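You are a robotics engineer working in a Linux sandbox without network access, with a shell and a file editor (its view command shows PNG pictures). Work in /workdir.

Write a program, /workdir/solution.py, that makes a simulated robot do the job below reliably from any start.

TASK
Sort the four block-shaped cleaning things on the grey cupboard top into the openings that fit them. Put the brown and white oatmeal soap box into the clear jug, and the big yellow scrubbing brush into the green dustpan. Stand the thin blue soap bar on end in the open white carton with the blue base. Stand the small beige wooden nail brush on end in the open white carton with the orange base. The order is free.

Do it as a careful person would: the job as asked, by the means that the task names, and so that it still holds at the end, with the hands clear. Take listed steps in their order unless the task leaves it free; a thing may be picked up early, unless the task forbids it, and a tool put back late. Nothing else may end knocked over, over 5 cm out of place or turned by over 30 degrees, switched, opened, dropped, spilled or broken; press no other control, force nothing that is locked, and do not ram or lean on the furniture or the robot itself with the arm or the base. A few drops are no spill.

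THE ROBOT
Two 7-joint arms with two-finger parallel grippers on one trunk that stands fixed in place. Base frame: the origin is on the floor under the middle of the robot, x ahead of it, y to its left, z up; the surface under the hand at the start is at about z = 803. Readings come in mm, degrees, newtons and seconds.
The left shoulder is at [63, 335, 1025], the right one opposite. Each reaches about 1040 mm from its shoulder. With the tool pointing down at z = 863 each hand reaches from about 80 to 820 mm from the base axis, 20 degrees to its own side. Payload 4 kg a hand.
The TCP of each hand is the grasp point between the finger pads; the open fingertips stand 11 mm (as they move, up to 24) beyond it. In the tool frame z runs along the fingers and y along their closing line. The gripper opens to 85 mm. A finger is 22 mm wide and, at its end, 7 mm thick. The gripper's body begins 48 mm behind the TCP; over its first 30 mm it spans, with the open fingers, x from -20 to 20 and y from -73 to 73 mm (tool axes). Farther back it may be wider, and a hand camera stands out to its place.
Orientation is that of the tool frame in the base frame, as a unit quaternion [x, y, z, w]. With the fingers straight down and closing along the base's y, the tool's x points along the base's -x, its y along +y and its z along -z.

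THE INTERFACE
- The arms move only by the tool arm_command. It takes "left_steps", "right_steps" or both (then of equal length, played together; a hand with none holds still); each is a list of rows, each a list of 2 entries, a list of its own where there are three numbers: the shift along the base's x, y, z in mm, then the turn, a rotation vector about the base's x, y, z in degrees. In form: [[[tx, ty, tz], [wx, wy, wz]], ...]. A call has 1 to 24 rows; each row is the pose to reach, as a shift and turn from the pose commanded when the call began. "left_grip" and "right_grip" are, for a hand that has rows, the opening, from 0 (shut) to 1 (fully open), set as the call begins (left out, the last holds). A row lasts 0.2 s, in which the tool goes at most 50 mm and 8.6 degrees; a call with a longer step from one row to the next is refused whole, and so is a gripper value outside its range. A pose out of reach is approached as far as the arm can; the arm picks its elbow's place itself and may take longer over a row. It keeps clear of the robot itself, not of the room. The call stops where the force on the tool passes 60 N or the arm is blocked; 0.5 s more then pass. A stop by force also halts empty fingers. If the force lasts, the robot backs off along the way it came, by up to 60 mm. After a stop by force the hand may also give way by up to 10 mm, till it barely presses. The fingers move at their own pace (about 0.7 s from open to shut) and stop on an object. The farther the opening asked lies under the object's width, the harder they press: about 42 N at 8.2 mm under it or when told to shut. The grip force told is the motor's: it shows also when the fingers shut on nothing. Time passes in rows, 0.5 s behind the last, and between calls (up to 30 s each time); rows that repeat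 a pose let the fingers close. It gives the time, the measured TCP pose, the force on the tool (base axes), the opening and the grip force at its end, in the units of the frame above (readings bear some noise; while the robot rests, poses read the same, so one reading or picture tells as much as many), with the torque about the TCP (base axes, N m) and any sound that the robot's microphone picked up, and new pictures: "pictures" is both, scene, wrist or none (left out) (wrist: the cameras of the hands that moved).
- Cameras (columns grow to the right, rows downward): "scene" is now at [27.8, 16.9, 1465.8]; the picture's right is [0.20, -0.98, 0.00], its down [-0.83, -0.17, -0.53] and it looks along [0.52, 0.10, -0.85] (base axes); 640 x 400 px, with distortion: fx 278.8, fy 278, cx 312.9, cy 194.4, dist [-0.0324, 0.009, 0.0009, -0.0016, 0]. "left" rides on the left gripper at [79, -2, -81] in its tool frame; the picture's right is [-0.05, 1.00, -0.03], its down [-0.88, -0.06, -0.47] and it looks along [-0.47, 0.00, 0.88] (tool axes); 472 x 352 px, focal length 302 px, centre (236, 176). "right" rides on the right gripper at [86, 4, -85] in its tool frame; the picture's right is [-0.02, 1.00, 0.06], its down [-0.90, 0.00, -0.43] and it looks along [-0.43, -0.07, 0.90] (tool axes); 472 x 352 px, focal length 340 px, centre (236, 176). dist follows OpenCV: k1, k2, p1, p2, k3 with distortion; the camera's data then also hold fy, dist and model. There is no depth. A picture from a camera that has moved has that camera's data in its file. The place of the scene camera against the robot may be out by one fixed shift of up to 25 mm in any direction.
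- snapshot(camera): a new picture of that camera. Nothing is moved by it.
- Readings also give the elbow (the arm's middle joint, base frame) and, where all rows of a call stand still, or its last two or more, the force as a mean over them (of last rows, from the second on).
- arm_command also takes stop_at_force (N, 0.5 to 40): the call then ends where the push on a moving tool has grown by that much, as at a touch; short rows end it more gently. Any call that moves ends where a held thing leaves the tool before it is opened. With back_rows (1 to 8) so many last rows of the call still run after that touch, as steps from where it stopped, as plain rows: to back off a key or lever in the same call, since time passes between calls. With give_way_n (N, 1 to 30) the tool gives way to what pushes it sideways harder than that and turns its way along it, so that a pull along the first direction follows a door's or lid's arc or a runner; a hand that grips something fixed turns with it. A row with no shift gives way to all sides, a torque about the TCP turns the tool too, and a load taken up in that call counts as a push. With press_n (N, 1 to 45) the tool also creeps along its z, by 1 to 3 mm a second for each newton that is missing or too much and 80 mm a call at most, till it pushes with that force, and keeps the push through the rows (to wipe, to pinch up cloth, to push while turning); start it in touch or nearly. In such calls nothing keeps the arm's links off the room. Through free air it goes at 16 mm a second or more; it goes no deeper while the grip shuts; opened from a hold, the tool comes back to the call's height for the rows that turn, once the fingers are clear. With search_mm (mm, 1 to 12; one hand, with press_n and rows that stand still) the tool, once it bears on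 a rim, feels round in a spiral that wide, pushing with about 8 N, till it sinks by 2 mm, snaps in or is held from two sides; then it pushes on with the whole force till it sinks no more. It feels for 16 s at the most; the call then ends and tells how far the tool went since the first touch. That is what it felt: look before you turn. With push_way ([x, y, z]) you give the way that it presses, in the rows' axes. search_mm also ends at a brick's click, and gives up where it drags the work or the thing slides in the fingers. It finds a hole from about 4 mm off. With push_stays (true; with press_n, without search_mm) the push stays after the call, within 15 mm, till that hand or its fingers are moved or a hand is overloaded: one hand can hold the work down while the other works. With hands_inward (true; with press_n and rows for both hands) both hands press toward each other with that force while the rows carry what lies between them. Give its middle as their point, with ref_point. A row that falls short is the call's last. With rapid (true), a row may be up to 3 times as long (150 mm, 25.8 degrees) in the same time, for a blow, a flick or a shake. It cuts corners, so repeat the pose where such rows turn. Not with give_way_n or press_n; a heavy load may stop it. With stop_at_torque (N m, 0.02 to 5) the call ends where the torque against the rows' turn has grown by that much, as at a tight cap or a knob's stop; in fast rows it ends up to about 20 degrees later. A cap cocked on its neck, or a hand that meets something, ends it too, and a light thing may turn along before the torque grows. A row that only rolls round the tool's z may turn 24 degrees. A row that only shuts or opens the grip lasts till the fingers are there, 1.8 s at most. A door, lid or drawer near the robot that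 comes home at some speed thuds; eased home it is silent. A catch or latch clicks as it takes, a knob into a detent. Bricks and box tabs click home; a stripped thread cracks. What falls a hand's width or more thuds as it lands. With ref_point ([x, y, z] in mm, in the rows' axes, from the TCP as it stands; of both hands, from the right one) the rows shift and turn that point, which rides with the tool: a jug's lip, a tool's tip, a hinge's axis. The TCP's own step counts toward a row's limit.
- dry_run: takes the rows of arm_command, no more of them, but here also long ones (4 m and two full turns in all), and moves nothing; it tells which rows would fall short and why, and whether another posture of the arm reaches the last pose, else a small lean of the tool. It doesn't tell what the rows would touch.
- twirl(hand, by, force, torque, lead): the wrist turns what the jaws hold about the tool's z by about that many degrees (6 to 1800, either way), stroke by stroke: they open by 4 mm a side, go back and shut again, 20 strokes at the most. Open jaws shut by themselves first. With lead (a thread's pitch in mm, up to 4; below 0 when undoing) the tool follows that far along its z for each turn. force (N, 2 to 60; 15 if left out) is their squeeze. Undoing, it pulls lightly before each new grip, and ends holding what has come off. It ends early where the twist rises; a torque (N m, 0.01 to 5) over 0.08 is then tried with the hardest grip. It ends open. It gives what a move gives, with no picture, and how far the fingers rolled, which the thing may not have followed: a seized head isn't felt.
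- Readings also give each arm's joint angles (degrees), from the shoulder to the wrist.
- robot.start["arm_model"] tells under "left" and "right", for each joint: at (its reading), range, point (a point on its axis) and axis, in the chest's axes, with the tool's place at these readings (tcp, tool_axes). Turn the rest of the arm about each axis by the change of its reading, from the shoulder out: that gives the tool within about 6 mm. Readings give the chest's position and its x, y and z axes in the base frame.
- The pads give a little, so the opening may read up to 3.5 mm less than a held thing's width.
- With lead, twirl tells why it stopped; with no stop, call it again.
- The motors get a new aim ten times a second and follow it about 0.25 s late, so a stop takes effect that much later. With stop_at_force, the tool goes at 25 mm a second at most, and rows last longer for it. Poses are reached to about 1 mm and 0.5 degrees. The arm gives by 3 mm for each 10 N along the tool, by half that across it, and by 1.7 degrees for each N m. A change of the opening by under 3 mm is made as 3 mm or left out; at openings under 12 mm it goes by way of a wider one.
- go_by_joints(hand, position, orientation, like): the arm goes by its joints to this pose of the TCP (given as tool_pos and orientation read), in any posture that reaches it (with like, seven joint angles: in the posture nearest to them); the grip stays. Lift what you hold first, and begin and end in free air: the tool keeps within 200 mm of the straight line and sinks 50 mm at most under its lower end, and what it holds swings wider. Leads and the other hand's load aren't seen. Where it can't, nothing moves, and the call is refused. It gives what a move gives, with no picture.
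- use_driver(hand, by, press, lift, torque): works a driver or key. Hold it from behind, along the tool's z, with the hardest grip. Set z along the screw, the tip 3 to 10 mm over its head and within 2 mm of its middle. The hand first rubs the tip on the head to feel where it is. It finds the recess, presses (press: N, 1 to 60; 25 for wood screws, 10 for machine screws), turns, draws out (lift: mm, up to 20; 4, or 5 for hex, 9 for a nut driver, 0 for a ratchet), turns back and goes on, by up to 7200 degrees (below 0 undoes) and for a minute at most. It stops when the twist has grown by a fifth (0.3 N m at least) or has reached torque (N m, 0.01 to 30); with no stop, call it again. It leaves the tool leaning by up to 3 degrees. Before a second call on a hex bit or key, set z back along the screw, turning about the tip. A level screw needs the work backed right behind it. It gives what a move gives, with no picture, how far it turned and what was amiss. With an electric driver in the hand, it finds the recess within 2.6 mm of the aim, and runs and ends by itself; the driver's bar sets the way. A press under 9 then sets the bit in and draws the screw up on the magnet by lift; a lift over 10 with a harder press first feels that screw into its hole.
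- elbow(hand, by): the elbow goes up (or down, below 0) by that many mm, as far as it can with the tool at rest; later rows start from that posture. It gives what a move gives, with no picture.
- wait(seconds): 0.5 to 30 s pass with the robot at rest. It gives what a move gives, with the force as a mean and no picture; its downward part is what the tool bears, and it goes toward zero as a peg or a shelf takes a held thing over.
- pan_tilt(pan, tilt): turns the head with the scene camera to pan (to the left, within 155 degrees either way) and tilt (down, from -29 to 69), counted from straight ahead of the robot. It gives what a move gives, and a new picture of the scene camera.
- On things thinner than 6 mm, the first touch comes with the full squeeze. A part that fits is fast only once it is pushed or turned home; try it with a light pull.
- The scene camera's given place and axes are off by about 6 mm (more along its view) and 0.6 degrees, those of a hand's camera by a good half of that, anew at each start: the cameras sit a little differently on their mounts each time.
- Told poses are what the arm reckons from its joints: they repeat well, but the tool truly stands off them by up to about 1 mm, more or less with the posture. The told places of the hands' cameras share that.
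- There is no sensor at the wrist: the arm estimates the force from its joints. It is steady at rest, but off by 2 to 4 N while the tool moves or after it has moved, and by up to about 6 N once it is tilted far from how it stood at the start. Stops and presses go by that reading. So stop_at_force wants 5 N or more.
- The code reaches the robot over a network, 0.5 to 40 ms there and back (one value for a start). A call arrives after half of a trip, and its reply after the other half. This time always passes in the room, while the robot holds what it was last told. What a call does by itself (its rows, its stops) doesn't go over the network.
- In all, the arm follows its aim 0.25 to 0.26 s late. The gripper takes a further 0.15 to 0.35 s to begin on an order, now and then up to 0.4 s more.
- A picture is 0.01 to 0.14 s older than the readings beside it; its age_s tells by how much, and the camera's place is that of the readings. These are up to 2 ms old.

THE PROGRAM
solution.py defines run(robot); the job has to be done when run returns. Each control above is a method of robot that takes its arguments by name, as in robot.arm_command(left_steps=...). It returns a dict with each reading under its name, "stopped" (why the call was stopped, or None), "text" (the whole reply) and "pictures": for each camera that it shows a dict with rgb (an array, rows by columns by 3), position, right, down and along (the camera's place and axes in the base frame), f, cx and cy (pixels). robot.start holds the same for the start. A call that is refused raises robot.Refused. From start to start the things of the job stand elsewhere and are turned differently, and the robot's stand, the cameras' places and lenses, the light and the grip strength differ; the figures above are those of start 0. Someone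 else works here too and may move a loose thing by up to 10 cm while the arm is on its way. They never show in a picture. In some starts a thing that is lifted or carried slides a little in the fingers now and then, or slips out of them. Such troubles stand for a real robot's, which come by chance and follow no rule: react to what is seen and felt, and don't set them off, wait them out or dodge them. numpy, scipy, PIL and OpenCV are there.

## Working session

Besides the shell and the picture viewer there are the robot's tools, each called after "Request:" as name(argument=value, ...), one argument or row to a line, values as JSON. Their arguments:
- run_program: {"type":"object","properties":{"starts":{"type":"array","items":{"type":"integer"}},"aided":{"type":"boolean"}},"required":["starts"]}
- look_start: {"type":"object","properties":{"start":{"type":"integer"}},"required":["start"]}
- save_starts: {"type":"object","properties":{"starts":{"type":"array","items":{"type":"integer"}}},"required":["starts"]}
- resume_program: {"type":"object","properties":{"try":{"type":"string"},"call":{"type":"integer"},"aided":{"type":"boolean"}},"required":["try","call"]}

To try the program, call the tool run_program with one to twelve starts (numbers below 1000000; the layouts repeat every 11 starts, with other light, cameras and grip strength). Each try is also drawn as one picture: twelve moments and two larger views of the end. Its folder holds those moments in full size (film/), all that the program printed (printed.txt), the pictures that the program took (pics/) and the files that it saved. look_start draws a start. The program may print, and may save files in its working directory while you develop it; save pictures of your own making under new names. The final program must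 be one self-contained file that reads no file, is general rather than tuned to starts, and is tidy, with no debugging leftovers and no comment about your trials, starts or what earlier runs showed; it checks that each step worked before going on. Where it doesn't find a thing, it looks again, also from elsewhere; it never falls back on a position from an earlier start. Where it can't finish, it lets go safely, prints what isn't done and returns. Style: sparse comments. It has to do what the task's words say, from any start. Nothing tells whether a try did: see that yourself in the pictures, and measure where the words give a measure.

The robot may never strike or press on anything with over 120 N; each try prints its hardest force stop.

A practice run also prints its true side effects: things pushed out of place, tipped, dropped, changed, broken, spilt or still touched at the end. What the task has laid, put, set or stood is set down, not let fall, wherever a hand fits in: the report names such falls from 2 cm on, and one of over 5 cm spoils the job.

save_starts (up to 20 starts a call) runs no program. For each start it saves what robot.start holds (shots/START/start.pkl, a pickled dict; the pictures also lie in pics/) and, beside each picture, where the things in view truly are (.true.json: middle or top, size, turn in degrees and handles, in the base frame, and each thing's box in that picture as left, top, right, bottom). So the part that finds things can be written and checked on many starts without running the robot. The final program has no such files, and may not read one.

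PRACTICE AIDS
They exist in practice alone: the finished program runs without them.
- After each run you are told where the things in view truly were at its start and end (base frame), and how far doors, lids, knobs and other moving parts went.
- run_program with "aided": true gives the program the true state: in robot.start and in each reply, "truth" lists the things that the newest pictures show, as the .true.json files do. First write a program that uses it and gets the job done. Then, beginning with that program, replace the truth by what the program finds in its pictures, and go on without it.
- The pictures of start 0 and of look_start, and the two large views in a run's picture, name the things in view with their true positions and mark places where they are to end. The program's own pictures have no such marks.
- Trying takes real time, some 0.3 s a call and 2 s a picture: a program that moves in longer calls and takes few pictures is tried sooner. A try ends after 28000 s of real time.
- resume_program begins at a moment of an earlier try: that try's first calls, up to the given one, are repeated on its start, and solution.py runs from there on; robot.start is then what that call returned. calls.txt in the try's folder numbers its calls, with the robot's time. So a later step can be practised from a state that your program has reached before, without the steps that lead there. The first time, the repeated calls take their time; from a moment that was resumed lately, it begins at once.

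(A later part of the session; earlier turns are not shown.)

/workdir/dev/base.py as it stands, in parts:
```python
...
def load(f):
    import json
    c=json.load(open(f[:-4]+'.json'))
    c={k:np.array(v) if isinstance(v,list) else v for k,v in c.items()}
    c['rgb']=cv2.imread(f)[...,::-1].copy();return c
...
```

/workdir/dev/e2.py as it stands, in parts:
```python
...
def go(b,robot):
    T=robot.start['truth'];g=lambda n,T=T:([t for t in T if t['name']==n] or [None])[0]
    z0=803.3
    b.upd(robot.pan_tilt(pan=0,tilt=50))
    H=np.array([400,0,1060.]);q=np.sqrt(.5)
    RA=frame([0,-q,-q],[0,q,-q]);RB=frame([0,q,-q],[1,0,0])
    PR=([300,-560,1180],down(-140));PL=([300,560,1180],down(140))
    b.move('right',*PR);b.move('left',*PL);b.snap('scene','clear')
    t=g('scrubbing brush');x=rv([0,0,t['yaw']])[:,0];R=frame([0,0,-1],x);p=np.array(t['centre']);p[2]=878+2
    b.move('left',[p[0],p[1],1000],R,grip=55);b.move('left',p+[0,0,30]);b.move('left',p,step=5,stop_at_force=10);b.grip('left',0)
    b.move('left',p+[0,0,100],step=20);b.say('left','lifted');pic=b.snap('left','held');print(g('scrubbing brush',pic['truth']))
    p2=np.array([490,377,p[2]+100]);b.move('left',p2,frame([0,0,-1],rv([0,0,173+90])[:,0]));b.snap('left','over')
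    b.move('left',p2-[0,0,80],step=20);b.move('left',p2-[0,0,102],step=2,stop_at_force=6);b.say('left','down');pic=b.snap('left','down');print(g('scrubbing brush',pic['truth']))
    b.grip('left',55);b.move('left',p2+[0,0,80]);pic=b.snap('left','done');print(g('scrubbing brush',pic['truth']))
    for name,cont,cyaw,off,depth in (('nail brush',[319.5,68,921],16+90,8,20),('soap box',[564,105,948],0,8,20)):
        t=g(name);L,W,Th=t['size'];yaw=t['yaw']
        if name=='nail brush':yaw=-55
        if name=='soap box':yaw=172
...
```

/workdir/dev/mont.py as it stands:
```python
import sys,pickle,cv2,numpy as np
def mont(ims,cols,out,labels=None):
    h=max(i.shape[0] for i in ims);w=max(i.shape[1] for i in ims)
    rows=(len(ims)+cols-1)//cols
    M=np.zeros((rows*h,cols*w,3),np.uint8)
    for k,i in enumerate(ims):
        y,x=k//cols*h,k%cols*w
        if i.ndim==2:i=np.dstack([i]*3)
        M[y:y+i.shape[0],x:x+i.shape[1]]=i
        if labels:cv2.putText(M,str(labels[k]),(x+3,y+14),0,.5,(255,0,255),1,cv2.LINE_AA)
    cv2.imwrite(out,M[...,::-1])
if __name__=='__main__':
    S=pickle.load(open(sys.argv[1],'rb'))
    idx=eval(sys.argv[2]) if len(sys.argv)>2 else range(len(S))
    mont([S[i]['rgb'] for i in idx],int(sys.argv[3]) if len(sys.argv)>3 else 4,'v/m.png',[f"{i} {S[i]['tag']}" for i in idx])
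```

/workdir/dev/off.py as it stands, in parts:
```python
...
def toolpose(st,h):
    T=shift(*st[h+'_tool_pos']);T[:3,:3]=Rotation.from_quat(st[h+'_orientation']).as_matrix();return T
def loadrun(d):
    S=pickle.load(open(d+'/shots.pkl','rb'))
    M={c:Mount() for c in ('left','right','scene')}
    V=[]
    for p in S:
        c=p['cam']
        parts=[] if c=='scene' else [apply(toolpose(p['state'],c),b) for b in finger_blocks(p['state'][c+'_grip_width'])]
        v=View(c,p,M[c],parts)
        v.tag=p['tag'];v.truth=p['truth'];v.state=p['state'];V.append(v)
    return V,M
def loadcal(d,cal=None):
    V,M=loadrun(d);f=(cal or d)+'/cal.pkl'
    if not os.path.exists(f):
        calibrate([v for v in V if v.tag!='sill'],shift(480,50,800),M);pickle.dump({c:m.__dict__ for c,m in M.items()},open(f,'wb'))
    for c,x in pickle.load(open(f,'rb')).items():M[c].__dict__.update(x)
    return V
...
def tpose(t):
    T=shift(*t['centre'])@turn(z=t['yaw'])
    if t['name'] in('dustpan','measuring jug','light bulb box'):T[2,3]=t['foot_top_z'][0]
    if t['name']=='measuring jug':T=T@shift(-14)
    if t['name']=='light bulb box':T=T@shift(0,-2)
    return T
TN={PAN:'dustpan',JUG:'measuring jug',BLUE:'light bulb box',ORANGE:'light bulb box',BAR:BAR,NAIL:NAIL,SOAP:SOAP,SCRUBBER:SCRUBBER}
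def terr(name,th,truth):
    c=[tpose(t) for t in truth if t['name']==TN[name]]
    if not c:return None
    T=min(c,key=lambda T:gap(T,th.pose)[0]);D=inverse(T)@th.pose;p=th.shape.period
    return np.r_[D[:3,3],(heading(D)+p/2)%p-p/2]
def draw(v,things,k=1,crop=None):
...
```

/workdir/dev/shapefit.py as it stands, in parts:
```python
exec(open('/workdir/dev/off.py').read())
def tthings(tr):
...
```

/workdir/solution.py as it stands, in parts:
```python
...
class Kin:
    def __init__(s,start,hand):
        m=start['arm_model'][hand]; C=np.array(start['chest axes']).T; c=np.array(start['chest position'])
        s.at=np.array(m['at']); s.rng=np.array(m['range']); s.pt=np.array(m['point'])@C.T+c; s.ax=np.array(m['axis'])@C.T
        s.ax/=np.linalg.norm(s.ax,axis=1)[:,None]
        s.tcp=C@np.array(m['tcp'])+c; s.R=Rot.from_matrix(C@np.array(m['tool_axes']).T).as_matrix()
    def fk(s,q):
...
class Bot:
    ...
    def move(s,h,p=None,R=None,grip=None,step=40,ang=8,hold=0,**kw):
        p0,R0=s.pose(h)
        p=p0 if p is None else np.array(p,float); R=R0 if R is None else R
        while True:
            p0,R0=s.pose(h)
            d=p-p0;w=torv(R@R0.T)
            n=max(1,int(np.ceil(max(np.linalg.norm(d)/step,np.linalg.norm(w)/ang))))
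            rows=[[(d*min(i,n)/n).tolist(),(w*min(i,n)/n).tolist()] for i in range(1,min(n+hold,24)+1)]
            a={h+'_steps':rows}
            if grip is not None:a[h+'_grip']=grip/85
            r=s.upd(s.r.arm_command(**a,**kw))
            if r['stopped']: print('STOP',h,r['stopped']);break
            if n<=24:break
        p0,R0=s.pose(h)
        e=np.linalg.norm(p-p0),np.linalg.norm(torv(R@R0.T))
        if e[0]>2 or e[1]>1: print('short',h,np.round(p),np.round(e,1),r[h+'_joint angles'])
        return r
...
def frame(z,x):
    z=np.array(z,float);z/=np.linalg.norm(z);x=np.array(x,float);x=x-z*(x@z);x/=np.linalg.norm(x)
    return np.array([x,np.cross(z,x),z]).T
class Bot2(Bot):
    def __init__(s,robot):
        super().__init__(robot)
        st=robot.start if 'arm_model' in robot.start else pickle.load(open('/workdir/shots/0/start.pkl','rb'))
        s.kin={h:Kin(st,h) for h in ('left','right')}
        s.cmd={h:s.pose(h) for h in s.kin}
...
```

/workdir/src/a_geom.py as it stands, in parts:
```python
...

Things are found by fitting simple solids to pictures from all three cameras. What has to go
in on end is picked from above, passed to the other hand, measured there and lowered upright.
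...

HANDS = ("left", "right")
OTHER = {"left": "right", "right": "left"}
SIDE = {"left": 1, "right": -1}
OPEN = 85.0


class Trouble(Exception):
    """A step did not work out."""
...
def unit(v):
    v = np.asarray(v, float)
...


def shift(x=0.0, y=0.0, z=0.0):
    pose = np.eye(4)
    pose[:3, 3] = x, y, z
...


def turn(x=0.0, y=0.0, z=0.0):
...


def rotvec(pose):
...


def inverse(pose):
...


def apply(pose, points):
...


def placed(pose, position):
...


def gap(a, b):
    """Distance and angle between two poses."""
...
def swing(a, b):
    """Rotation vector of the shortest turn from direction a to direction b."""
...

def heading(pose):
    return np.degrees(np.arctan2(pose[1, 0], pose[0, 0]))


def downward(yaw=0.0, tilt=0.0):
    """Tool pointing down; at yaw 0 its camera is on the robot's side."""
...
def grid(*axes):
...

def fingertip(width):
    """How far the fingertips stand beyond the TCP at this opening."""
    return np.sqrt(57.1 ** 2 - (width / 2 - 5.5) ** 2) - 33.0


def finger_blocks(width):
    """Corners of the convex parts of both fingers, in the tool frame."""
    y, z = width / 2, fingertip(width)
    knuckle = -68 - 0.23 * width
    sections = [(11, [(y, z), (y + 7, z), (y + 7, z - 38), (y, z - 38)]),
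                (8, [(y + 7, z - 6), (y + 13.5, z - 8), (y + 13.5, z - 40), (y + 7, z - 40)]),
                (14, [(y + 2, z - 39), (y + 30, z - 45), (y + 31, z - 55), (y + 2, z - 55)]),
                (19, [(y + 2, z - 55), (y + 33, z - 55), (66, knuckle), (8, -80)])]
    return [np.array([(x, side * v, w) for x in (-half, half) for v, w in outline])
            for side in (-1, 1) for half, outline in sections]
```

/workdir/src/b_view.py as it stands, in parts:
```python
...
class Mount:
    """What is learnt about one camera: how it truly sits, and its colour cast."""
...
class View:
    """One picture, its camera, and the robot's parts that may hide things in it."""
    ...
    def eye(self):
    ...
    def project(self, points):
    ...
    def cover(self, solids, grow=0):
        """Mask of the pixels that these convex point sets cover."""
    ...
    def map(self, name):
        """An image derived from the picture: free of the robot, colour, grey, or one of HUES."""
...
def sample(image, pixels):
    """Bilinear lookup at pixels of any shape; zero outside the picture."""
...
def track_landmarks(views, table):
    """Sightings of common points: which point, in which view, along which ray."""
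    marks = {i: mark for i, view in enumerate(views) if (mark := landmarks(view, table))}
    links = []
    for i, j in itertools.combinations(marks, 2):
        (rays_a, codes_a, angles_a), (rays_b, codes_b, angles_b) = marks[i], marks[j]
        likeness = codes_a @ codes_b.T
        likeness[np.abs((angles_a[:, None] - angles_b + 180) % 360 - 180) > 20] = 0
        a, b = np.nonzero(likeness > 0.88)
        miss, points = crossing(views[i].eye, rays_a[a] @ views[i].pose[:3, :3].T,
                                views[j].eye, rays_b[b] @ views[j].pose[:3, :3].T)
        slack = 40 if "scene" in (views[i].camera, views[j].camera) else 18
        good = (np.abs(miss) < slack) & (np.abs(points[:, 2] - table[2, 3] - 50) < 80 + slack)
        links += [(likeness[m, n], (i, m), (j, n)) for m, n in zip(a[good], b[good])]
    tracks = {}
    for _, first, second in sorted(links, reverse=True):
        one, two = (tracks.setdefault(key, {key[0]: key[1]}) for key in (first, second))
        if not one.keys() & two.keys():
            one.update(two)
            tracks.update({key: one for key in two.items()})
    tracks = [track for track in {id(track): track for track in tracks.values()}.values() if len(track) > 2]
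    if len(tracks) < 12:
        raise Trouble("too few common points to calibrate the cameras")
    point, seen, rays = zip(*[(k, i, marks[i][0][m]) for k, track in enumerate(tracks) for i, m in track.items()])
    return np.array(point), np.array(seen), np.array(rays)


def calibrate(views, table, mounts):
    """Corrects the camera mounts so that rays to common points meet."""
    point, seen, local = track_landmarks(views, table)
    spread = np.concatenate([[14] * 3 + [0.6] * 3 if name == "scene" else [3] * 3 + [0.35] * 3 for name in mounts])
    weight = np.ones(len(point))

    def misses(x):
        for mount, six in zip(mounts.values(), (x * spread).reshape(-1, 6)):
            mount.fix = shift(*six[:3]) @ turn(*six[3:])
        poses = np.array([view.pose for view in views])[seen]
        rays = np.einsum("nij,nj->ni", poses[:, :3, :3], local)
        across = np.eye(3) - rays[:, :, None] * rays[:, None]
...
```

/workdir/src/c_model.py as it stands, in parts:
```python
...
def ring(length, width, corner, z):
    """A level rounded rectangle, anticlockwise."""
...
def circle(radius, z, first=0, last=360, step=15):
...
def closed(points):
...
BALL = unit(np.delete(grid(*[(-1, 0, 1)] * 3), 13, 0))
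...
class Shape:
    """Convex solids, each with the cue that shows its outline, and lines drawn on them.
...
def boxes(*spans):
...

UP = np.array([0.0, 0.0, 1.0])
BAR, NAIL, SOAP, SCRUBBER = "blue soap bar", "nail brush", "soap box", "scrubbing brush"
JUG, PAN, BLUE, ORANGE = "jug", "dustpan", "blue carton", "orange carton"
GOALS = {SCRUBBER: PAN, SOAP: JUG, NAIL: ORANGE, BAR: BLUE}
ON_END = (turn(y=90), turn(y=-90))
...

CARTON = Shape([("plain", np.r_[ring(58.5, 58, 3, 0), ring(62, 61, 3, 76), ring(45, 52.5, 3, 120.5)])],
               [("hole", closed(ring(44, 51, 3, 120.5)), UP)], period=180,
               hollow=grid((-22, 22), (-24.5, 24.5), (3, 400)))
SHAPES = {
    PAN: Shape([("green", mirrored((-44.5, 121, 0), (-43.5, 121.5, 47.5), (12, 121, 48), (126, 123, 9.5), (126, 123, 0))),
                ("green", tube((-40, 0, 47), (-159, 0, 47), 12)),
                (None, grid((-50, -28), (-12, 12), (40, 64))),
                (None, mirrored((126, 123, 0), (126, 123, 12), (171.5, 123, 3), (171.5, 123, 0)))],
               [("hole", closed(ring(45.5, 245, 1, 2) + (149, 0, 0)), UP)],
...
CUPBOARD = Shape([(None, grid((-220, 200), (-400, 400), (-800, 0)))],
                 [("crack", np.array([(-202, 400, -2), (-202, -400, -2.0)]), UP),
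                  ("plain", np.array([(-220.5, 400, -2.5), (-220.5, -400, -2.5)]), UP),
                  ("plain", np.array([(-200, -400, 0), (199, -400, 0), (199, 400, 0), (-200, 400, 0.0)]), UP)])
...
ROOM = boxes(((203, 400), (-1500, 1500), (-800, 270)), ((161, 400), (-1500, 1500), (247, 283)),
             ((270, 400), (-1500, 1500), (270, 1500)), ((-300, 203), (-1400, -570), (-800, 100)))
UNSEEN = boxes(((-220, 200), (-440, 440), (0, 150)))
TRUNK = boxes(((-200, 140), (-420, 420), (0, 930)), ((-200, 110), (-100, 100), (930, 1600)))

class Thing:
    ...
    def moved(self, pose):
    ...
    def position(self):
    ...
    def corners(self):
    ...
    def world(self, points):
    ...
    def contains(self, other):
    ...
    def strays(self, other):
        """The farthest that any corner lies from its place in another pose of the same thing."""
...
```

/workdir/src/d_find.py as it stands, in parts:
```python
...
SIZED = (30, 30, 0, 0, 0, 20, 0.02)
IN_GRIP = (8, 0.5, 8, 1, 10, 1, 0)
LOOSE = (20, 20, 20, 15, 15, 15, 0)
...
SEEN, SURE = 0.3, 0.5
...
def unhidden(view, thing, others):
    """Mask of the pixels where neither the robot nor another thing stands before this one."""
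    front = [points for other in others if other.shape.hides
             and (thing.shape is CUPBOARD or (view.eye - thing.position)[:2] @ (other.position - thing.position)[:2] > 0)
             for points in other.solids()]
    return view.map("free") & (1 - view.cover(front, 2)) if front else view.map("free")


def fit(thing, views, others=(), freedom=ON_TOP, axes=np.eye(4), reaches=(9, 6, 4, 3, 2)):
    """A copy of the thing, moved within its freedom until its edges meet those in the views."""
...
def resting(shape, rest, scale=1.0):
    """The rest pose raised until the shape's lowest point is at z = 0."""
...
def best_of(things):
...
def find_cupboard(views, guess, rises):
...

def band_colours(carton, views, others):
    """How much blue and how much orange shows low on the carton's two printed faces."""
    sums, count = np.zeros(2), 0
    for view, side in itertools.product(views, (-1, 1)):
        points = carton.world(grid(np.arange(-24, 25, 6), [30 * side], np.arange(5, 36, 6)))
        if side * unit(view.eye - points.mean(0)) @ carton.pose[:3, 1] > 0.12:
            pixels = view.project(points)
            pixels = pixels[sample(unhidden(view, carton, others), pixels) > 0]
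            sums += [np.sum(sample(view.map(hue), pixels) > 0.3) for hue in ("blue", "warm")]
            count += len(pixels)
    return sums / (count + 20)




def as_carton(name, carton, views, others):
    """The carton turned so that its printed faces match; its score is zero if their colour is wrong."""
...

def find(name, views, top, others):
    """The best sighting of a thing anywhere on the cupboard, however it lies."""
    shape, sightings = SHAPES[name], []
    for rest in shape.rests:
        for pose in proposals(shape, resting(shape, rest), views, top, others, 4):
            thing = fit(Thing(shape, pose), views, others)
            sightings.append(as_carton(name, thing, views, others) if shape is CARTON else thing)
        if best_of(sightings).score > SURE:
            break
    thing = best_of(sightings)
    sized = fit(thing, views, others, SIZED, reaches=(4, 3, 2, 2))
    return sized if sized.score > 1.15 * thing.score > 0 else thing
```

```bash
cd /workdir && python - <<'EOF'
p='src/c_model.py';s=open(p).read()
a=s.index('CARTON = Shape');b=s.index('SHAPES = {')
s=s[:a]+'''CARTON = Shape([("plain", np.r_[np.r_[ring(59, 58, 3, 0), ring(61.5, 61, 3, 78)] + (0, 2.3, 0), ring(45, 51, 3, 120)])],
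               [("hole", closed(ring(44, 49.5, 3, 120.5)), UP)], period=90,
               hollow=grid((-22, 22), (-24.5, 24.5), (3, 400)))
'''+s[b:]
open(p,'w').write(s)
p='src/d_find.py';s=open(p).read()
a=s.index('def band_colours');b=s.index('def find(name')
s=s[:a]+'''def base_colour(carton, views, others):
    """Which carton this is, by the colour printed low on its sides; None if that does not show."""
    shares = []
    for yaw in (0, 90):
        sums, count = np.zeros(2), 0
        for view, side in itertools.product(views, (-1, 1)):
            face = carton.pose @ turn(z=yaw) @ shift(30 * side)
            if side * unit(view.eye - face[:3, 3]) @ face[:3, 0] > 0.12:
                pixels = view.project(apply(face, grid([0], np.arange(-24, 25, 6), np.arange(5, 36, 6))))
                pixels = pixels[sample(unhidden(view, carton, others), pixels) > 0]
                sums += [np.sum(sample(view.map(hue), pixels) > 0.3) for hue in ("blue", "warm")]
                count += len(pixels)
        shares.append(sums / (count + 20))
    return (BLUE, ORANGE)[np.max(shares, 0).argmax()] if np.max(shares) > 0.06 else None


'''+s[b:]
s=s.replace('''            sightings.append(as_carton(name, thing, views, others) if shape is CARTON else thing)
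''','''            if shape is CARTON:
                thing = best_of(fit(thing.moved(thing.pose @ turn(z=yaw)), views, others, reaches=(5, 3, 2, 2))
                                for yaw in (0, 90, 180, 270)) if base_colour(thing, views, others) == name else Thing(shape, pose)
            sightings.append(thing)
''')
open(p,'w').write(s)
p='dev/off.py';s=open(p).read()
s=s.replace("    if t['name']=='light bulb box':T=T@shift(0,-2)\n","")
s=s.replace("    T=min(c,key=lambda T:gap(T,th.pose)[0]);D=inverse(T)@th.pose;p=th.shape.period\n","    T=min(c,key=lambda T:gap(T,th.pose)[0]);D=inverse(T)@th.pose;p=180 if name in(NAIL,BAR) else 360\n    if th.shape is CARTON:D=D@shift(0,2.3)\n")
open(p,'w').write(s)
EOF
cat > t7b.py <<'EOF'
exec(open('dev/off.py').read())
P=pickle.load(open('dev/cup.pkl','rb'))
for s in eval(sys.argv[1]):
    V=[v for v in loadcal(f'runs/006_start{s}') if v.tag!='sill'];tr=V[0].truth
    found={};o=[]
    for name,sh in SHAPES.items():
        th=found[name]=find(name,V,P[s],list(found.values()))
        if sh is CARTON:e=terr(name,th,tr);o.append(f'{name[:6]} {e[0]:.1f},{e[1]:.1f},{e[3]:.0f} s{th.score:.2f} sc{th.scale:.2f}')
    pickle.dump((P[s],{n:t.pose for n,t in found.items()}),open(f'dev/layout{s}.pkl','wb'))
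    # single-view scores: in place / displaced
    for name,th in found.items():
        oth=[t for t in found.values() if t is not th]
        a=fit(th,V[:1],oth,reaches=(3,2,2))
        b=max(fit(th.moved(shift(*d)@th.pose),V[:1],oth,reaches=(3,2,2)).score for d in ((30,0),(0,30),(-30,0),(0,-30),(50,50),(-50,50)))
        o.append(f'{name[:6]} {a.score:.2f}/{b:.2f} d{a.strays(th):.0f}')
    print(s,' | '.join(o),flush=True)
EOF
export OMP_NUM_THREADS=1 OPENBLAS_NUM_THREADS=1; python t7b.py "range(0,6)" > /tmp/a.txt 2>&1 & python t7b.py "range(6,12)" > /tmp/b.txt 2>&1; wait; cat /tmp/a.txt /tmp/b.txt
```

```text
0 blue c 1.0,-1.2,1 s0.67 sc1.00 | orange -1.8,0.8,91 s0.63 sc1.00 | dustpa 0.78/0.49 d1 | scrubb 0.72/0.62 d1 | blue c 0.64/0.18 d4 | orange 0.65/0.38 d2 | blue s 0.72/0.29 d1 | nail b 0.79/0.13 d2 | soap b 0.50/0.27 d2 | jug 0.47/0.24 d12
1 blue c -1.0,-0.2,-0 s0.69 sc1.00 | orange -1.2,1.2,91 s0.61 sc1.00 | dustpa 0.76/0.42 d1 | scrubb 0.68/0.24 d1 | blue c 0.70/0.25 d2 | orange 0.71/0.32 d3 | blue s 0.73/0.07 d0 | nail b 0.79/0.28 d2 | soap b 0.64/0.32 d3 | jug 0.67/0.20 d1
2 blue c -0.5,-0.4,0 s0.68 sc1.00 | orange 0.2,-0.1,91 s0.64 sc1.00 | dustpa 0.78/0.49 d1 | scrubb 0.79/0.79 d2 | blue c 0.74/0.36 d2 | orange 0.70/0.25 d1 | blue s 0.68/0.27 d2 | nail b 0.74/0.13 d1 | soap b 0.60/0.30 d2 | jug 0.48/0.24 d5
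3 blue c 0.4,-0.3,-0 s0.68 sc1.00 | orange -1.1,1.1,91 s0.65 sc1.00 | dustpa 0.74/0.47 d2 | scrubb 0.72/0.56 d2 | blue c 0.72/0.26 d3 | orange 0.69/0.31 d3 | blue s 0.73/0.34 d3 | nail b 0.79/0.45 d2 | soap b 0.50/0.26 d1 | jug 0.45/0.19 d4
4 blue c 0.4,0.2,0 s0.74 sc1.00 | orange -0.6,0.7,89 s0.68 sc1.00 | dustpa 0.80/0.51 d2 | scrubb 0.74/0.53 d2 | blue c 0.64/0.31 d2 | orange 0.71/0.32 d1 | blue s 0.70/0.19 d2 | nail b 0.79/0.46 d0 | soap b 0.62/0.28 d1 | jug 0.58/0.24 d8
5 blue c -0.3,-1.6,0 s0.64 sc1.00 | orange -2.3,3.3,91 s0.56 sc1.00 | dustpa 0.79/0.46 d2 | scrubb 0.71/0.53 d3 | blue c 0.64/0.25 d3 | orange 0.70/0.27 d4 | blue s 0.75/0.03 d4 | nail b 0.79/0.47 d2 | soap b 0.56/0.25 d2 | jug 0.53/0.21 d6
6 blue c -0.1,-0.1,0 s0.66 sc1.00 | orange -0.2,1.6,91 s0.59 sc1.00 | dustpa 0.78/0.49 d2 | scrubb 0.78/0.79 d2 | blue c 0.75/0.31 d3 | orange 0.66/0.43 d2 | blue s 0.68/0.04 d2 | nail b 0.70/0.48 d3 | soap b 0.53/0.25 d1 | jug 0.59/0.27 d1
7 blue c 0.3,0.3,-1 s0.65 sc1.00 | orange -0.1,0.3,90 s0.67 sc1.00 | dustpa 0.79/0.43 d1 | scrubb 0.60/0.33 d2 | blue c 0.69/0.26 d1 | orange 0.74/0.45 d3 | blue s 0.73/0.23 d1 | nail b 0.45/0.30 d2 | soap b 0.48/0.33 d1 | jug 0.51/0.25 d3
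8 blue c -0.3,-0.3,-0 s0.67 sc1.00 | orange -0.3,0.7,89 s0.64 sc1.00 | dustpa 0.78/0.50 d0 | scrubb 0.67/0.46 d2 | blue c 0.74/0.27 d3 | orange 0.62/0.28 d2 | blue s 0.77/0.04 d0 | nail b 0.76/0.42 d2 | soap b 0.61/0.19 d1 | jug 0.57/0.24 d1
9 blue c 0.4,0.3,0 s0.59 sc1.00 | orange -0.5,-0.1,91 s0.64 sc1.00 | dustpa 0.74/0.40 d5 | scrubb 0.73/0.72 d3 | blue c 0.66/0.26 d4 | orange 0.71/0.31 d2 | blue s 0.75/0.02 d2 | nail b 0.74/0.36 d1 | soap b 0.53/0.30 d2 | jug 0.48/0.22 d9
10 blue c -0.7,0.5,-0 s0.64 sc1.00 | orange -0.1,0.0,89 s0.66 sc1.00 | dustpa 0.78/0.45 d3 | scrubb 0.56/0.56 d4 | blue c 0.73/0.41 d1 | orange 0.69/0.31 d1 | blue s 0.71/0.26 d2 | nail b 0.60/0.28 d1 | soap b 0.60/0.38 d1 | jug 0.46/0.22 d6
11 blue c 0.3,-0.5,-0 s0.71 sc1.00 | orange -0.5,0.3,90 s0.67 sc1.00 | dustpa 0.75/0.48 d2 | scrubb 0.70/0.59 d3 | blue c 0.62/0.28 d3 | orange 0.68/0.35 d1 | blue s 0.75/0.31 d2 | nail b 0.82/0.07 d1 | soap b 0.54/0.23 d1 | jug 0.51/0.23 d3
```

View /workdir/runs/005_start11/film.png

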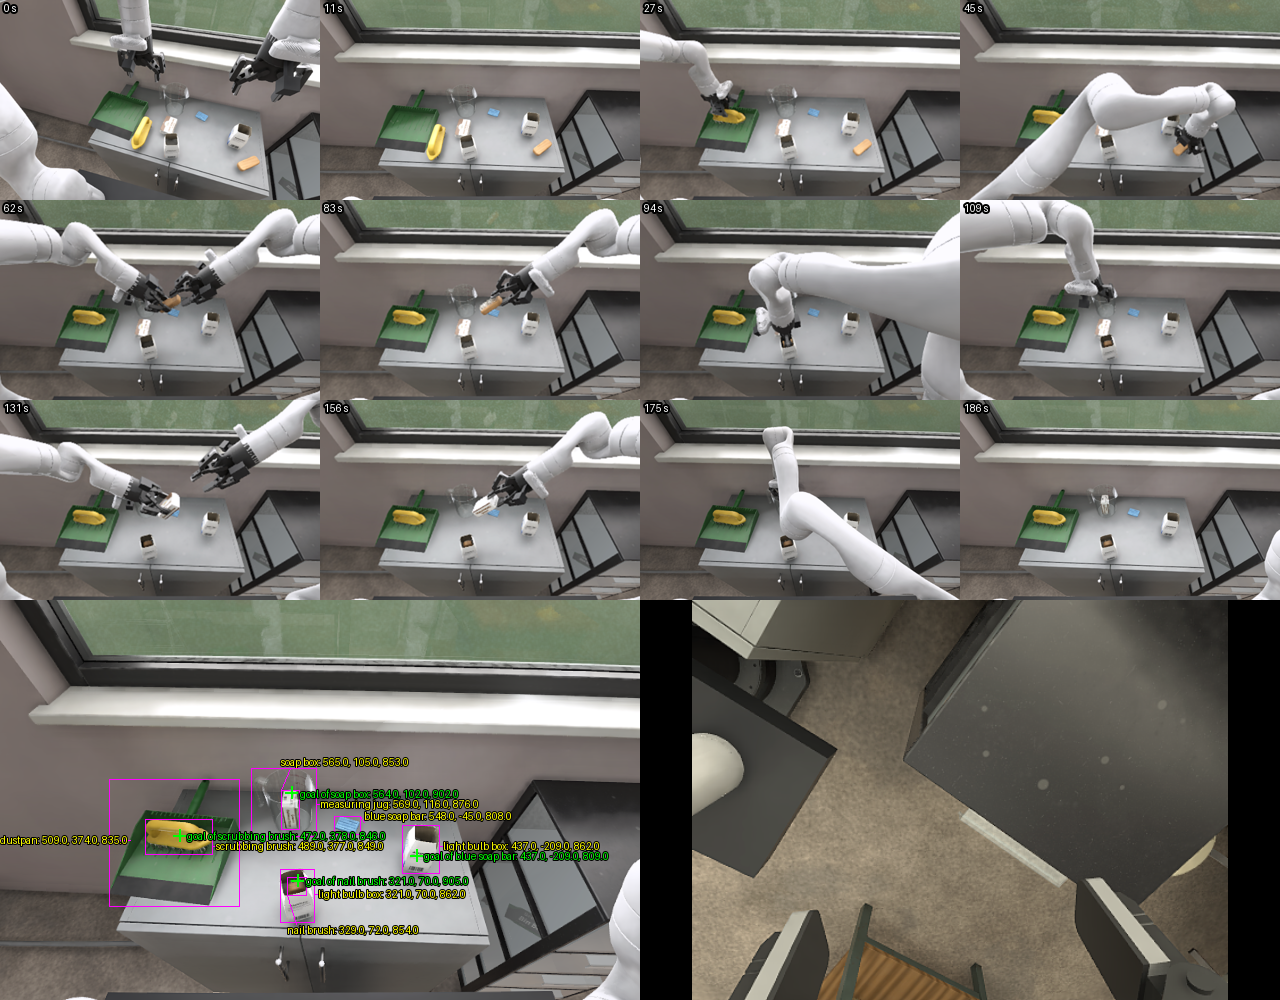

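```bash
cd /workdir && python - <<'EOF'
p='src/a_geom.py';s=open(p).read()
a=s.index('def fingertip')
s=s[:a]+'''def line(start, goal, step=30.0, long_way=False):
    """Poses from start to goal: the tool's axis swings the shortest way, and the tool rolls about it."""
    tip = swing(start[:3, 2], goal[:3, 2])
    roll = heading(inverse(turn(*tip) @ start) @ goal)
    roll -= np.copysign(360, roll) * long_way
    way = goal[:3, 3] - start[:3, 3]
    count = int(max(np.linalg.norm(way) / step, np.hypot(1.4 * np.linalg.norm(tip), roll) / 7.8)) + 1
    return [placed(turn(*tip * share) @ start @ turn(z=roll * share), start[:3, 3] + way * share)
            for share in np.arange(1, count + 1) / count]


def swept(points, way, step=15):
    """Copies of the points all along a straight way."""
    shares = np.linspace(0, 1, int(np.linalg.norm(way) / step) + 2)
    return (points + shares[:, None, None] * way).reshape(-1, 3)


def cheapest(options, extra):
    """Of the options (cost, *choice), the one that costs least with extra(*choice) added."""
    best = np.inf, None
    for cost, *choice in sorted(options, key=lambda option: option[0]):
        if cost >= best[0]:
            break
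        cost += extra(*choice)
        if cost < best[0]:
            best = cost, choice
    return best
'''
s=s.replace('''def heading(pose):''','''def angle_about(axis, a, b):
    return np.degrees(np.arctan2(np.cross(a, b) @ axis, np.dot(a, b)))


def heading(pose):''')
s=s.replace('OPEN = 85.0\n','OPEN = 85.0\nUP = np.array([0.0, 0.0, 1.0])\n')
open(p,'w').write(s)
p='src/c_model.py';s=open(p).read()
s=s.replace('UP = np.array([0.0, 0.0, 1.0])\n','')
s=s.replace('''TRUNK = boxes(((-200, 140), (-420, 420), (0, 930)), ((-200, 110), (-100, 100), (930, 1600)))''','''TRUNK = boxes(((-200, 110), (-110, 110), (700, 1600)), ((-20, 140), (250, 410), (700, 1100)),
              ((-20, 140), (-410, -250), (700, 1100)))''')
open(p,'w').write(s)
p='src/d_find.py';s=open(p).read()
a=s.index('    front = [points for other');b=s.index('    return view.map("free") & (1 - view.cover(front, 2))')
s=s[:a]+'''    front = []
    for other in others:
        offset = other.position - thing.position
        if other.shape.hides and (offset[2] > 70 or (view.eye - thing.position)[:2] @ offset[:2] > 0):
            front += other.solids()
'''+s[b:]
a=s.index('    sized = fit(thing')
s=s[:a]+'''    for freedom in (SIZED, LOOSE) if name in GOALS else (SIZED,):
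        freer = fit(thing, views, others, freedom, reaches=(6, 4, 3, 2, 2))
        if freer.score > 1.15 * thing.score > 0:
            thing = freer
    return thing
'''
open(p,'w').write(s)
EOF
cat > src/e_arm.py <<'EOF'


# ---------------------------------------------------------------- the robot

def fingertip(width):
    """How far the fingertips stand beyond the TCP at this opening."""
    return np.sqrt(57.1 ** 2 - (width / 2 - 5.5) ** 2) - 33.0


def finger_blocks(width):
    """Corners of the convex parts of both fingers, in the tool frame."""
    y, z = width / 2, fingertip(width)
    out, back = min(68, 62.5 + 0.11 * width), -63 - 0.28 * width
    sections = [(11, [(y, z), (y + 7, z), (y + 7, z - 38), (y, z - 38)]),
                (7.5, [(y + 7, z - 6), (y + 13.5, z - 8), (y + 13.5, z - 40), (y + 7, z - 40)]),
                (13.5, [(y + 2, z - 39), (y + 28, z - 45), (y + 31.5, z - 49), (out, back), (out, back - 6), (10, -88)]),
                (19.5, [(y + 2, z - 39), (y + 14, z - 39), (20, -80), (7, -80)])]
    return [np.array([(x, side * v, w) for x in (-half, half) for v, w in corners])
            for side in (-1, 1) for half, corners in sections]


@functools.lru_cache(maxsize=None)
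def hand_shape(width):
    """Fingers, body, cameras and wrist."""
    rest = [np.r_[ring(46, 88, 20, -70), circle(44, -95, step=30), circle(44, -260, step=30)],
            grid((-59, -30), (-18, 18), (-132, -83)), grid((62, 108), (-16, 22), (-135, -76)),
            grid((0, 78), (-48, 48), (-168, -132)), np.r_[circle(70, -255, step=30), circle(70, -350, step=30)]]
    return Shape([(None, points) for points in finger_blocks(width) + rest])


def hand_at(pose, width):
    return Thing(hand_shape(int(round(np.clip(width, 0, OPEN)))), pose)


def span(load):
    """Width of a load between the pads. A load is a thing with its pose in the tool frame."""
    return load.shape.handle[1, np.abs(load.pose[1, :3]).argmax()] * load.scale


def squared(load):
    """The load as the closing pads leave it: flat against them and midway between them."""
    axis = np.abs(load.pose[1, :3]).argmax()
    middle = load.world(load.shape.handle[0])
    square = turn(*swing(load.pose[:3, axis] * np.sign(load.pose[1, axis]), (0, 1, 0)))
    return load.moved(shift(middle[0], 0, middle[2]) @ square @ shift(*-middle) @ load.pose)


def clearance(points, obstacles):
    return min(obstacle.clearance(points) for obstacle in obstacles)


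def tightness(room):
    """Cost of passing something this closely."""
    return np.inf if room < 1.5 else max(0, 16 - room) ** 2 / 25


class Arm:
    """One arm: its readings, its load, and where it can reach."""

    def __init__(self, hand, start, picture):
        self.hand, self.side, self.load = hand, SIDE[hand], None
        self.read(start)
        self.lens = inverse(self.pose) @ View(hand, picture, Mount(), ()).told
        model = {key: np.array(value) for key, value in start["arm_model"][hand].items()}
        self.shoulder = start["chest position"] + model["point"][1] @ start["chest axes"]
        self.links = np.linalg.norm(np.diff([*model["point"][1::2], model["tcp"]], axis=0), axis=1)
        x, _, z = model["tool_axes"]
        self.no_roll = angle_about(z, model["axis"][5], x) - np.sign(model["axis"][6] @ z) * model["at"][6]
        self.parking = shift(300, 560 * self.side, 1180) @ downward(140 * self.side)

    def read(self, reply):
        self.pose = shift(*reply[self.hand + "_tool_pos"])
        self.pose[:3, :3] = Rotation.from_quat(reply[self.hand + "_orientation"]).as_matrix()
        self.width = reply[self.hand + "_grip_width"]
        self.elbow = np.array(reply[self.hand + "_elbow"])

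    def is_at(self, pose, within=3):
        return max(gap(self.pose, pose)) < within

    def held(self):
        return self.load.moved(self.pose @ self.load.pose)

    def solids(self):
        wrist = apply(self.pose, (0, 0, -self.links[2]))
        beads = np.r_[np.linspace(self.shoulder, self.elbow, 9), np.linspace(self.elbow, wrist, 7)]
        return hand_at(self.pose, self.width).solids() + [bead + 68 * BALL for bead in beads]

    def posture(self, pose):
        """With the elbow straight up: the degrees left to the nearest joint limit, and the elbow's height."""
        upper, fore, hand = self.links
        x, z = pose[:3, 0], pose[:3, 2]
        reach = pose[:3, 3] - hand * z - self.shoulder
        bend = np.arccos(np.clip((reach @ reach - upper ** 2 - fore ** 2) / (2 * upper * fore), -1, 1))
        hinge = unit((-reach[1], reach[0], 0))
        forearm = unit(reach * (fore + upper * np.cos(bend)) + np.cross(hinge, reach) * upper * np.sin(bend))
        wrist = swing(forearm, z)
        roll = (angle_about(z, unit(wrist), x) - self.no_roll + 180) % 360 - 180
        spare = min(np.degrees(bend) - 18, 142 - np.degrees(bend), 114 - np.linalg.norm(wrist),
                    np.linalg.norm(wrist) - 8, 165 - abs(angle_about(forearm, hinge, unit(wrist))), 165 - abs(roll))
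        return spare, (self.shoulder + reach - fore * forearm)[2]

    def strain(self, *poses):
        """Cost of coming near a joint limit at these poses."""
        spare = min(self.posture(pose)[0] for pose in poses)
        return np.inf if spare < 0 else max(0, 15 - spare) ** 2 / 75

    def vantage(self, orientation, target, distance):
        """The pose with this orientation from which the hand's camera looks at the target."""
        lens = placed(orientation, 0) @ self.lens
        return placed(orientation, target - apply(lens, unit((0, -0.15, 1)) * distance))


class Rig:
    """Moves the robot among what is known of its surroundings, and takes pictures."""

    DETOURS = ((0, 0, 0), (0, 0, 60), (-80, 0, 20), (0, 0, 140), (-90, 0, 100), (-170, 0, 60))

    def __init__(self, robot):
        self.robot = robot
        self.arms = [Arm(hand, robot.start, robot.start["pictures"].get(hand) or self.picture(hand)) for hand in SIDE]
        self.mounts = {camera: Mount() for camera in (*SIDE, "scene")}
        self.fixtures = [Thing(TRUNK, np.eye(4))]
        self.cupboard = None
        self.things = {}
        self.unsure = True

    def other(self, arm):
        return self.arms[arm is self.arms[0]]

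    def besides(self, *names):
        return [thing for name, thing in self.things.items() if name not in names]

    def surroundings(self):
        if not self.cupboard:
            return self.fixtures
        return self.fixtures + self.besides() + [self.cupboard] + [Thing(UNSEEN, self.cupboard.pose)] * self.unsure

    def call(self, control, **arguments):
        try:
            reply = getattr(self.robot, control)(**arguments)
        except self.robot.Refused as refusal:
            raise Trouble(f"{control} was refused: {refusal}") from refusal
        for arm in self.arms:
            arm.read(reply)
        for arm in self.arms:
            if arm.load and arm.width < span(arm.load) - 6:
                arm.load = None
                raise Trouble(f"the {arm.hand} hand has lost what it held")
        return reply

    def picture(self, camera):
        return self.robot.snapshot(camera=camera)["pictures"][camera]

    def look(self, *arms, scene=True):
        self.call("wait", seconds=0.5)
        hidden = {arm.hand: [apply(arm.pose, points) for points in finger_blocks(arm.width)] + self.other(arm).solids()
                  for arm in arms}
        if scene:
            hidden["scene"] = self.arms[0].solids() + self.arms[1].solids()
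        return [View(camera, self.picture(camera), self.mounts[camera], parts) for camera, parts in hidden.items()]

    def play(self, arm, path, **options):
        """Runs through the poses; tells whether that was stopped."""
        start = arm.pose
        for first in range(0, len(path), 23):
            poses = path[first:first + 23]
            rows = [[(pose[:3, 3] - start[:3, 3]).tolist(), rotvec(pose @ inverse(start)).tolist()] for pose in poses]
            if self.call("arm_command", **{arm.hand + "_steps": rows + rows[-1:]}, **options)["stopped"]:
                return True
            start = poses[-1]
            if not arm.is_at(start):
                break
        return False

    def grip(self, arm, width):
        self.call("arm_command", **{arm.hand + "_steps": [[[0, 0, 0], [0, 0, 0]]],
                                    arm.hand + "_grip": float(np.clip(width / OPEN, 0, 1))})

    def feel(self, arm, goal, force):
        """Goes straight and slowly until the tool touches something; returns the distance left."""
        self.play(arm, line(arm.pose, goal, 5), stop_at_force=force)
        return gap(arm.pose, goal)[0]

    def withdraw(self, arm, way):
        self.play(arm, line(arm.pose, shift(*way) @ arm.pose, 12))

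    def route(self, arm, goal):
        """A clear path to the goal, as pairs of a pose and whether it is close to something."""
        other = self.other(arm)
        obstacles = self.surroundings() + [hand_at(other.pose, other.width)] + ([other.held()] if other.load else [])
        skin = np.concatenate([part.skin for part in (hand_at(np.eye(4), arm.width), arm.load) if part])

        def rooms(pose):
            return np.array([obstacle.clearance(apply(pose, skin)) for obstacle in obstacles])

        ends = [(pose, rooms(pose)) for pose in (arm.pose, goal)]
        spare = min(-3, arm.posture(arm.pose)[0] - 3)
        for out, into in sorted(itertools.product(self.DETOURS, repeat=2), key=lambda pair: np.abs(pair).sum()):
            for long_way in (False, True):
                leave, enter = shift(*out) @ arm.pose, shift(*into) @ goal
                path = (line(arm.pose, leave) * any(out) + line(leave, enter, long_way=long_way)
                        + line(enter, goal) * any(into))
                if any(arm.posture(pose)[0] < spare for pose in path):
                    continue
                close = []
                for pose in path:
                    room = rooms(pose)
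                    wanted = np.min([there - 1 + 0.12 * sum(gap(pose, end)) for end, there in ends], 0)
                    if np.any(room < np.minimum(wanted, 22)):
                        break
                    close.append(room.min() < 12)
                else:
                    return list(zip(path, close))
        raise Trouble(f"the {arm.hand} hand finds no clear way")

    def travel(self, arm, goal, width=None):
        if width is not None and width < arm.width - 2:
            self.grip(arm, width)
        for _ in range(3):
            if arm.is_at(goal):
                break
            for close, steps in itertools.groupby(self.route(arm, goal), lambda step: step[1]):
                path = [pose for pose, _ in steps]
                if self.play(arm, path, **({"stop_at_force": 15} if close else {})):
                    raise Trouble(f"the {arm.hand} hand was stopped on its way")
                if not arm.is_at(path[-1]):
                    break
            droop = arm.posture(arm.pose)[1] - arm.elbow[2]
            if droop > (40 if arm.is_at(goal) else 8):
                self.call("elbow", hand=arm.hand, by=float(droop))
        if not arm.is_at(goal):
            raise Trouble(f"the {arm.hand} hand does not get to its place")
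        if width is not None and width > arm.width + 2:
            self.grip(arm, width)

    def park(self, arm):
        self.travel(arm, arm.parking, None if arm.load else OPEN)
EOF
cat > src/f_watch.py <<'EOF'


# ---------------------------------------------------------------- keeping track

class Watcher(Rig):
    """Keeps the places of the things up to date."""

    # Pictures of a tour: the point looked at (cupboard frame, y to the hand's side), distance, yaw, tilt.
    TOUR = ((0, 130, 440, 25, -10), (0, 210, 420, 90, -15), (0, 10, 350, 130, 20),
            (-30, 160, 400, 180, 20), (-10, 70, 400, 260, -15))

    def __init__(self, robot):
        super().__init__(robot)
        self.calibrated = False
        self.done = set()

    def set_cupboard(self, cupboard):
        self.cupboard = cupboard
        self.fixtures[1:] = [Thing(ROOM, cupboard.pose)]

    def face_cupboard(self):
        for pan in (5, -12, 22):
            self.call("pan_tilt", pan=pan, tilt=54)
            cupboard = find_cupboard(self.look(), shift(480, 0, 803), [0])
            if cupboard.score > SEEN:
                return self.set_cupboard(cupboard)
        raise Trouble("the cupboard is not in view")

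    def peek(self, arm, options, scene=False):
        """Pictures from the cheapest of these poses that is safe; none if there is no such pose."""
        def risk(pose):
            parts = [hand_at(pose, OPEN)] + ([arm.load.moved(pose @ arm.load.pose)] if arm.load else [])
            room = clearance(np.concatenate([part.skin for part in parts]), self.surroundings())
            return arm.strain(pose) + tightness(room - (12 if self.calibrated else 24))

        choice = cheapest(options, risk)[1]
        if not choice:
            return []
        self.travel(arm, choice[0], None if arm.load else OPEN)
        return self.look(arm, scene=scene)

    def peek_into(self, arm, target):
        poses = [(abs(tilt - 18) / 4 + distance / 60, arm.vantage(downward(yaw, tilt), target, distance))
                 for yaw in range(0, 360, 30) for tilt in (18, 8, -4) for distance in (220, 280, 340)]
        return self.peek(arm, [(cost + gap(arm.pose, pose)[1] / 90, pose) for cost, pose in poses], scene=True)

    def tour(self, outward, twist):
        views = self.look()
        for arm in self.arms:
            for x, y, distance, yaw, tilt in self.TOUR:
                target = self.cupboard.world((x, arm.side * (y + outward) - 40, 0))
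                pose = arm.vantage(downward(arm.side * (yaw + twist), tilt), target, distance)
                inward = unit((arm.shoulder - target) * (1, 1, 0))
                views += self.peek(arm, [((pull + abs(rise)) / 30, shift(*inward * pull + UP * rise) @ pose)
                                         for pull in (0, 40, 80, 140) for rise in (0, -40, 40, 90)])
            self.park(arm)
        return views

    def survey(self, wanted):
        """Looks over the whole cupboard, from ever new sides while a wanted thing is missing."""
        self.unsure = True
        for arm in sorted(self.arms, key=lambda each: each.load is not None):
            self.park(arm)
        if not self.cupboard:
            self.face_cupboard()
        views = []
        for outward, twist in ((0, 0), (110, 30), (-70, -20)):
            views += self.tour(outward, twist)
            if not self.calibrated:
                if not calibrate(views, self.cupboard.pose, self.mounts):
                    continue
                self.set_cupboard(find_cupboard(views, self.cupboard.pose, (-14, 0, 14)))
                self.calibrated = True
            self.take_stock(views)
            if all(name in self.things or name in self.done or self.in_hand(name) for name in wanted):
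                break
        if not self.calibrated:
            raise Trouble("the cameras could not be calibrated")
        self.unsure = False

    def in_hand(self, name):
        return next((arm for arm in self.arms if arm.load and arm.load.shape is SHAPES[name]), None)

    def take_stock(self, views):
        sightings = {name: fit(thing, views, self.besides(name)) for name, thing in self.things.items()}
        self.things = {name: thing for name, thing in sightings.items()
                       if thing.score > SURE and thing.strays(self.things[name]) < 8}
        for name in SHAPES:
            if name not in self.things and not self.in_hand(name):
                thing = find(name, views, self.cupboard.pose, self.besides())
                if thing.score > (SURE if name in self.done else SEEN):
                    self.things[name] = thing
        for name, goal in GOALS.items():
            if name in self.things and goal in self.things and not self.things[goal].contains(self.things[name]):
                self.done.discard(name)

    def recheck(self, views, name):
        """Updates a thing from close by, and makes sure that it and its neighbours are still in place."""
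        held = [arm.held() for arm in self.arms if arm.load]
        sighting = fit(self.things[name], views, self.besides(name) + held)
        if sighting.score < SEEN or sighting.strays(self.things[name]) > 15:
            raise Trouble(f"the {name} does not show where it was")
        self.things[name] = sighting
        for other, thing in self.things.items():
            if other != name and other not in self.done and gap(thing.pose, sighting.pose)[0] < 260:
                seen = fit(thing, views, self.besides(other) + held, reaches=(5, 3, 2))
                if seen.support > 50 and (seen.score < 0.25 or gap(seen.pose, thing.pose)[0] > 10):
                    raise Trouble(f"the {other} does not show where it was")

    def measure(self, arm, views, starts=((0, 0, 0),)):
        """Finds how the load sits in the fingers; returns how far that is from what was thought."""
        before, pads = arm.held(), arm.pose @ shift(z=12)
        sighting = best_of(fit(before.moved(pads @ shift(x, 0, z) @ turn(y=angle) @ inverse(pads) @ before.pose),
                               views, (), IN_GRIP, arm.pose, (14, 9, 6, 4, 3, 2)) for x, z, angle in starts)
        if sighting.score < SURE and len(starts) == 1:
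            return self.measure(arm, views, grid((0, -10, 10), (0, 10), (0, -18, 18, -40, 40)))
        if sighting.score < 0.2:
            return np.inf
        arm.load = sighting.moved(inverse(arm.pose) @ sighting.pose)
        return sighting.strays(before)

    def meeting_place(self):
        """A point above the cupboard, between the arms and away from the openings."""
        spots = self.cupboard.world(grid(np.arange(-110, 11, 20), np.arange(-240, 241, 20), [215]))
        cost = np.linalg.norm((spots[:, :2] - (410, 0)) * (1, 0.5), axis=1)
        for name in {JUG, BLUE, ORANGE} & self.things.keys():
            cost += np.maximum(0, 130 - np.linalg.norm((spots - self.things[name].position)[:, :2], axis=1))
        return spots[cost.argmin()]

    def inspect(self, arm):
        """Shows the load's flat side to the other hand's camera and measures it."""
        viewer, spot = self.other(arm), self.meeting_place()
        slanted = turn(x=-45 * arm.side) @ downward(180)
        self.travel(arm, placed(slanted, spot - apply(slanted, arm.load.position)))
        poses = [viewer.vantage(turn(x=45 * arm.side) @ downward(yaw * viewer.side), spot, 240) for yaw in (270, 225, 180)]
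        views = self.peek(viewer, [(gap(viewer.pose, pose)[1] / 45, pose) for pose in poses])
        if not views or np.isinf(self.measure(arm, views + self.look(arm))):
            raise Trouble("the load cannot be made out in the fingers")
EOF
cat > src/g_plan.py <<'EOF'


# ---------------------------------------------------------------- planning

APPROACH = 165
HOVER = 162
END_DEPTH = {SOAP: 20, NAIL: 19, BAR: 17}
SET_DOWN_COST = 14


def grip_at(point, approach, closing, width, depth, lean):
    """Tool pose whose fingers enter a thing at this point and go this deep, leaning in the plane of the pads."""
    pose = shift(*point)
    pose[:3, :3] = np.transpose([np.cross(closing, approach), closing, approach])
    return pose @ turn(y=lean) @ shift(z=depth - fingertip(width))


def end_grips(name, thing):
    length, _, thickness = thing.shape.handle[1] * thing.scale
    return [(abs(lean) / 20, grip_at((-length / 2, 0, 0), (1, 0, 0), UP, thickness, END_DEPTH[name], lean))
            for lean in (0, -10, 10, -20, 20, -30, 30, -40, 40)]


def top_grips(thing):
    """Ways to take a lying thing from above: (cost, tool pose in its frame, opening)."""
    middle, size = thing.shape.handle * thing.scale
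    up = thing.pose[2, :3]
    tall = np.abs(up).argmax()
    down = -np.sign(up[tall]) * np.eye(3)[tall]
    floor = (thing.shape.corners @ up).min() * thing.scale + 1.3
    depth = min(12, size[tall] / 2)
    for across, along in itertools.permutations({0, 1, 2} - {tall}):
        width = size[across]
        if width > 70:
            continue
        tips = grid((-11, 11), (-width / 2 - 7, width / 2 + 7), [fingertip(width)])
        offsets = [offset for offset in (0, -10, 10, -20, 20, -30, 30) if abs(offset) <= max(0, size[along] / 2 - 9)]
        for sense, offset, lean, roll in itertools.product((1, -1), offsets, range(-48, 49, 12), (0, -9, 9, -18, 18, -26, 26)):
            point = middle + down * (depth - size[tall] / 2) + offset * np.eye(3)[along]
            rolled = turn(*roll * np.eye(3)[along])[:3, :3]
            grip = grip_at(point, rolled @ down, sense * rolled[:, across], width, 12, lean)
            lift = max(0, floor - (apply(grip, tips) @ up).min())
            grip = grip @ shift(z=-lift / max(0.3, -grip[:3, 2] @ up))
            bite = min((apply(grip, tips[side::2] * (1, width / (width + 14), 1)) - middle).dot(down).max() for side in (0, 1))
            if bite > min(0, 14 - size[tall] / 2):
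                cost = (lean / 24) ** 2 + abs(roll) / 4 + (offset / 14) ** 2
                slant = 24 * np.tan(np.radians(abs(roll)))
                yield cost, grip, min(OPEN, width + slant + 18)
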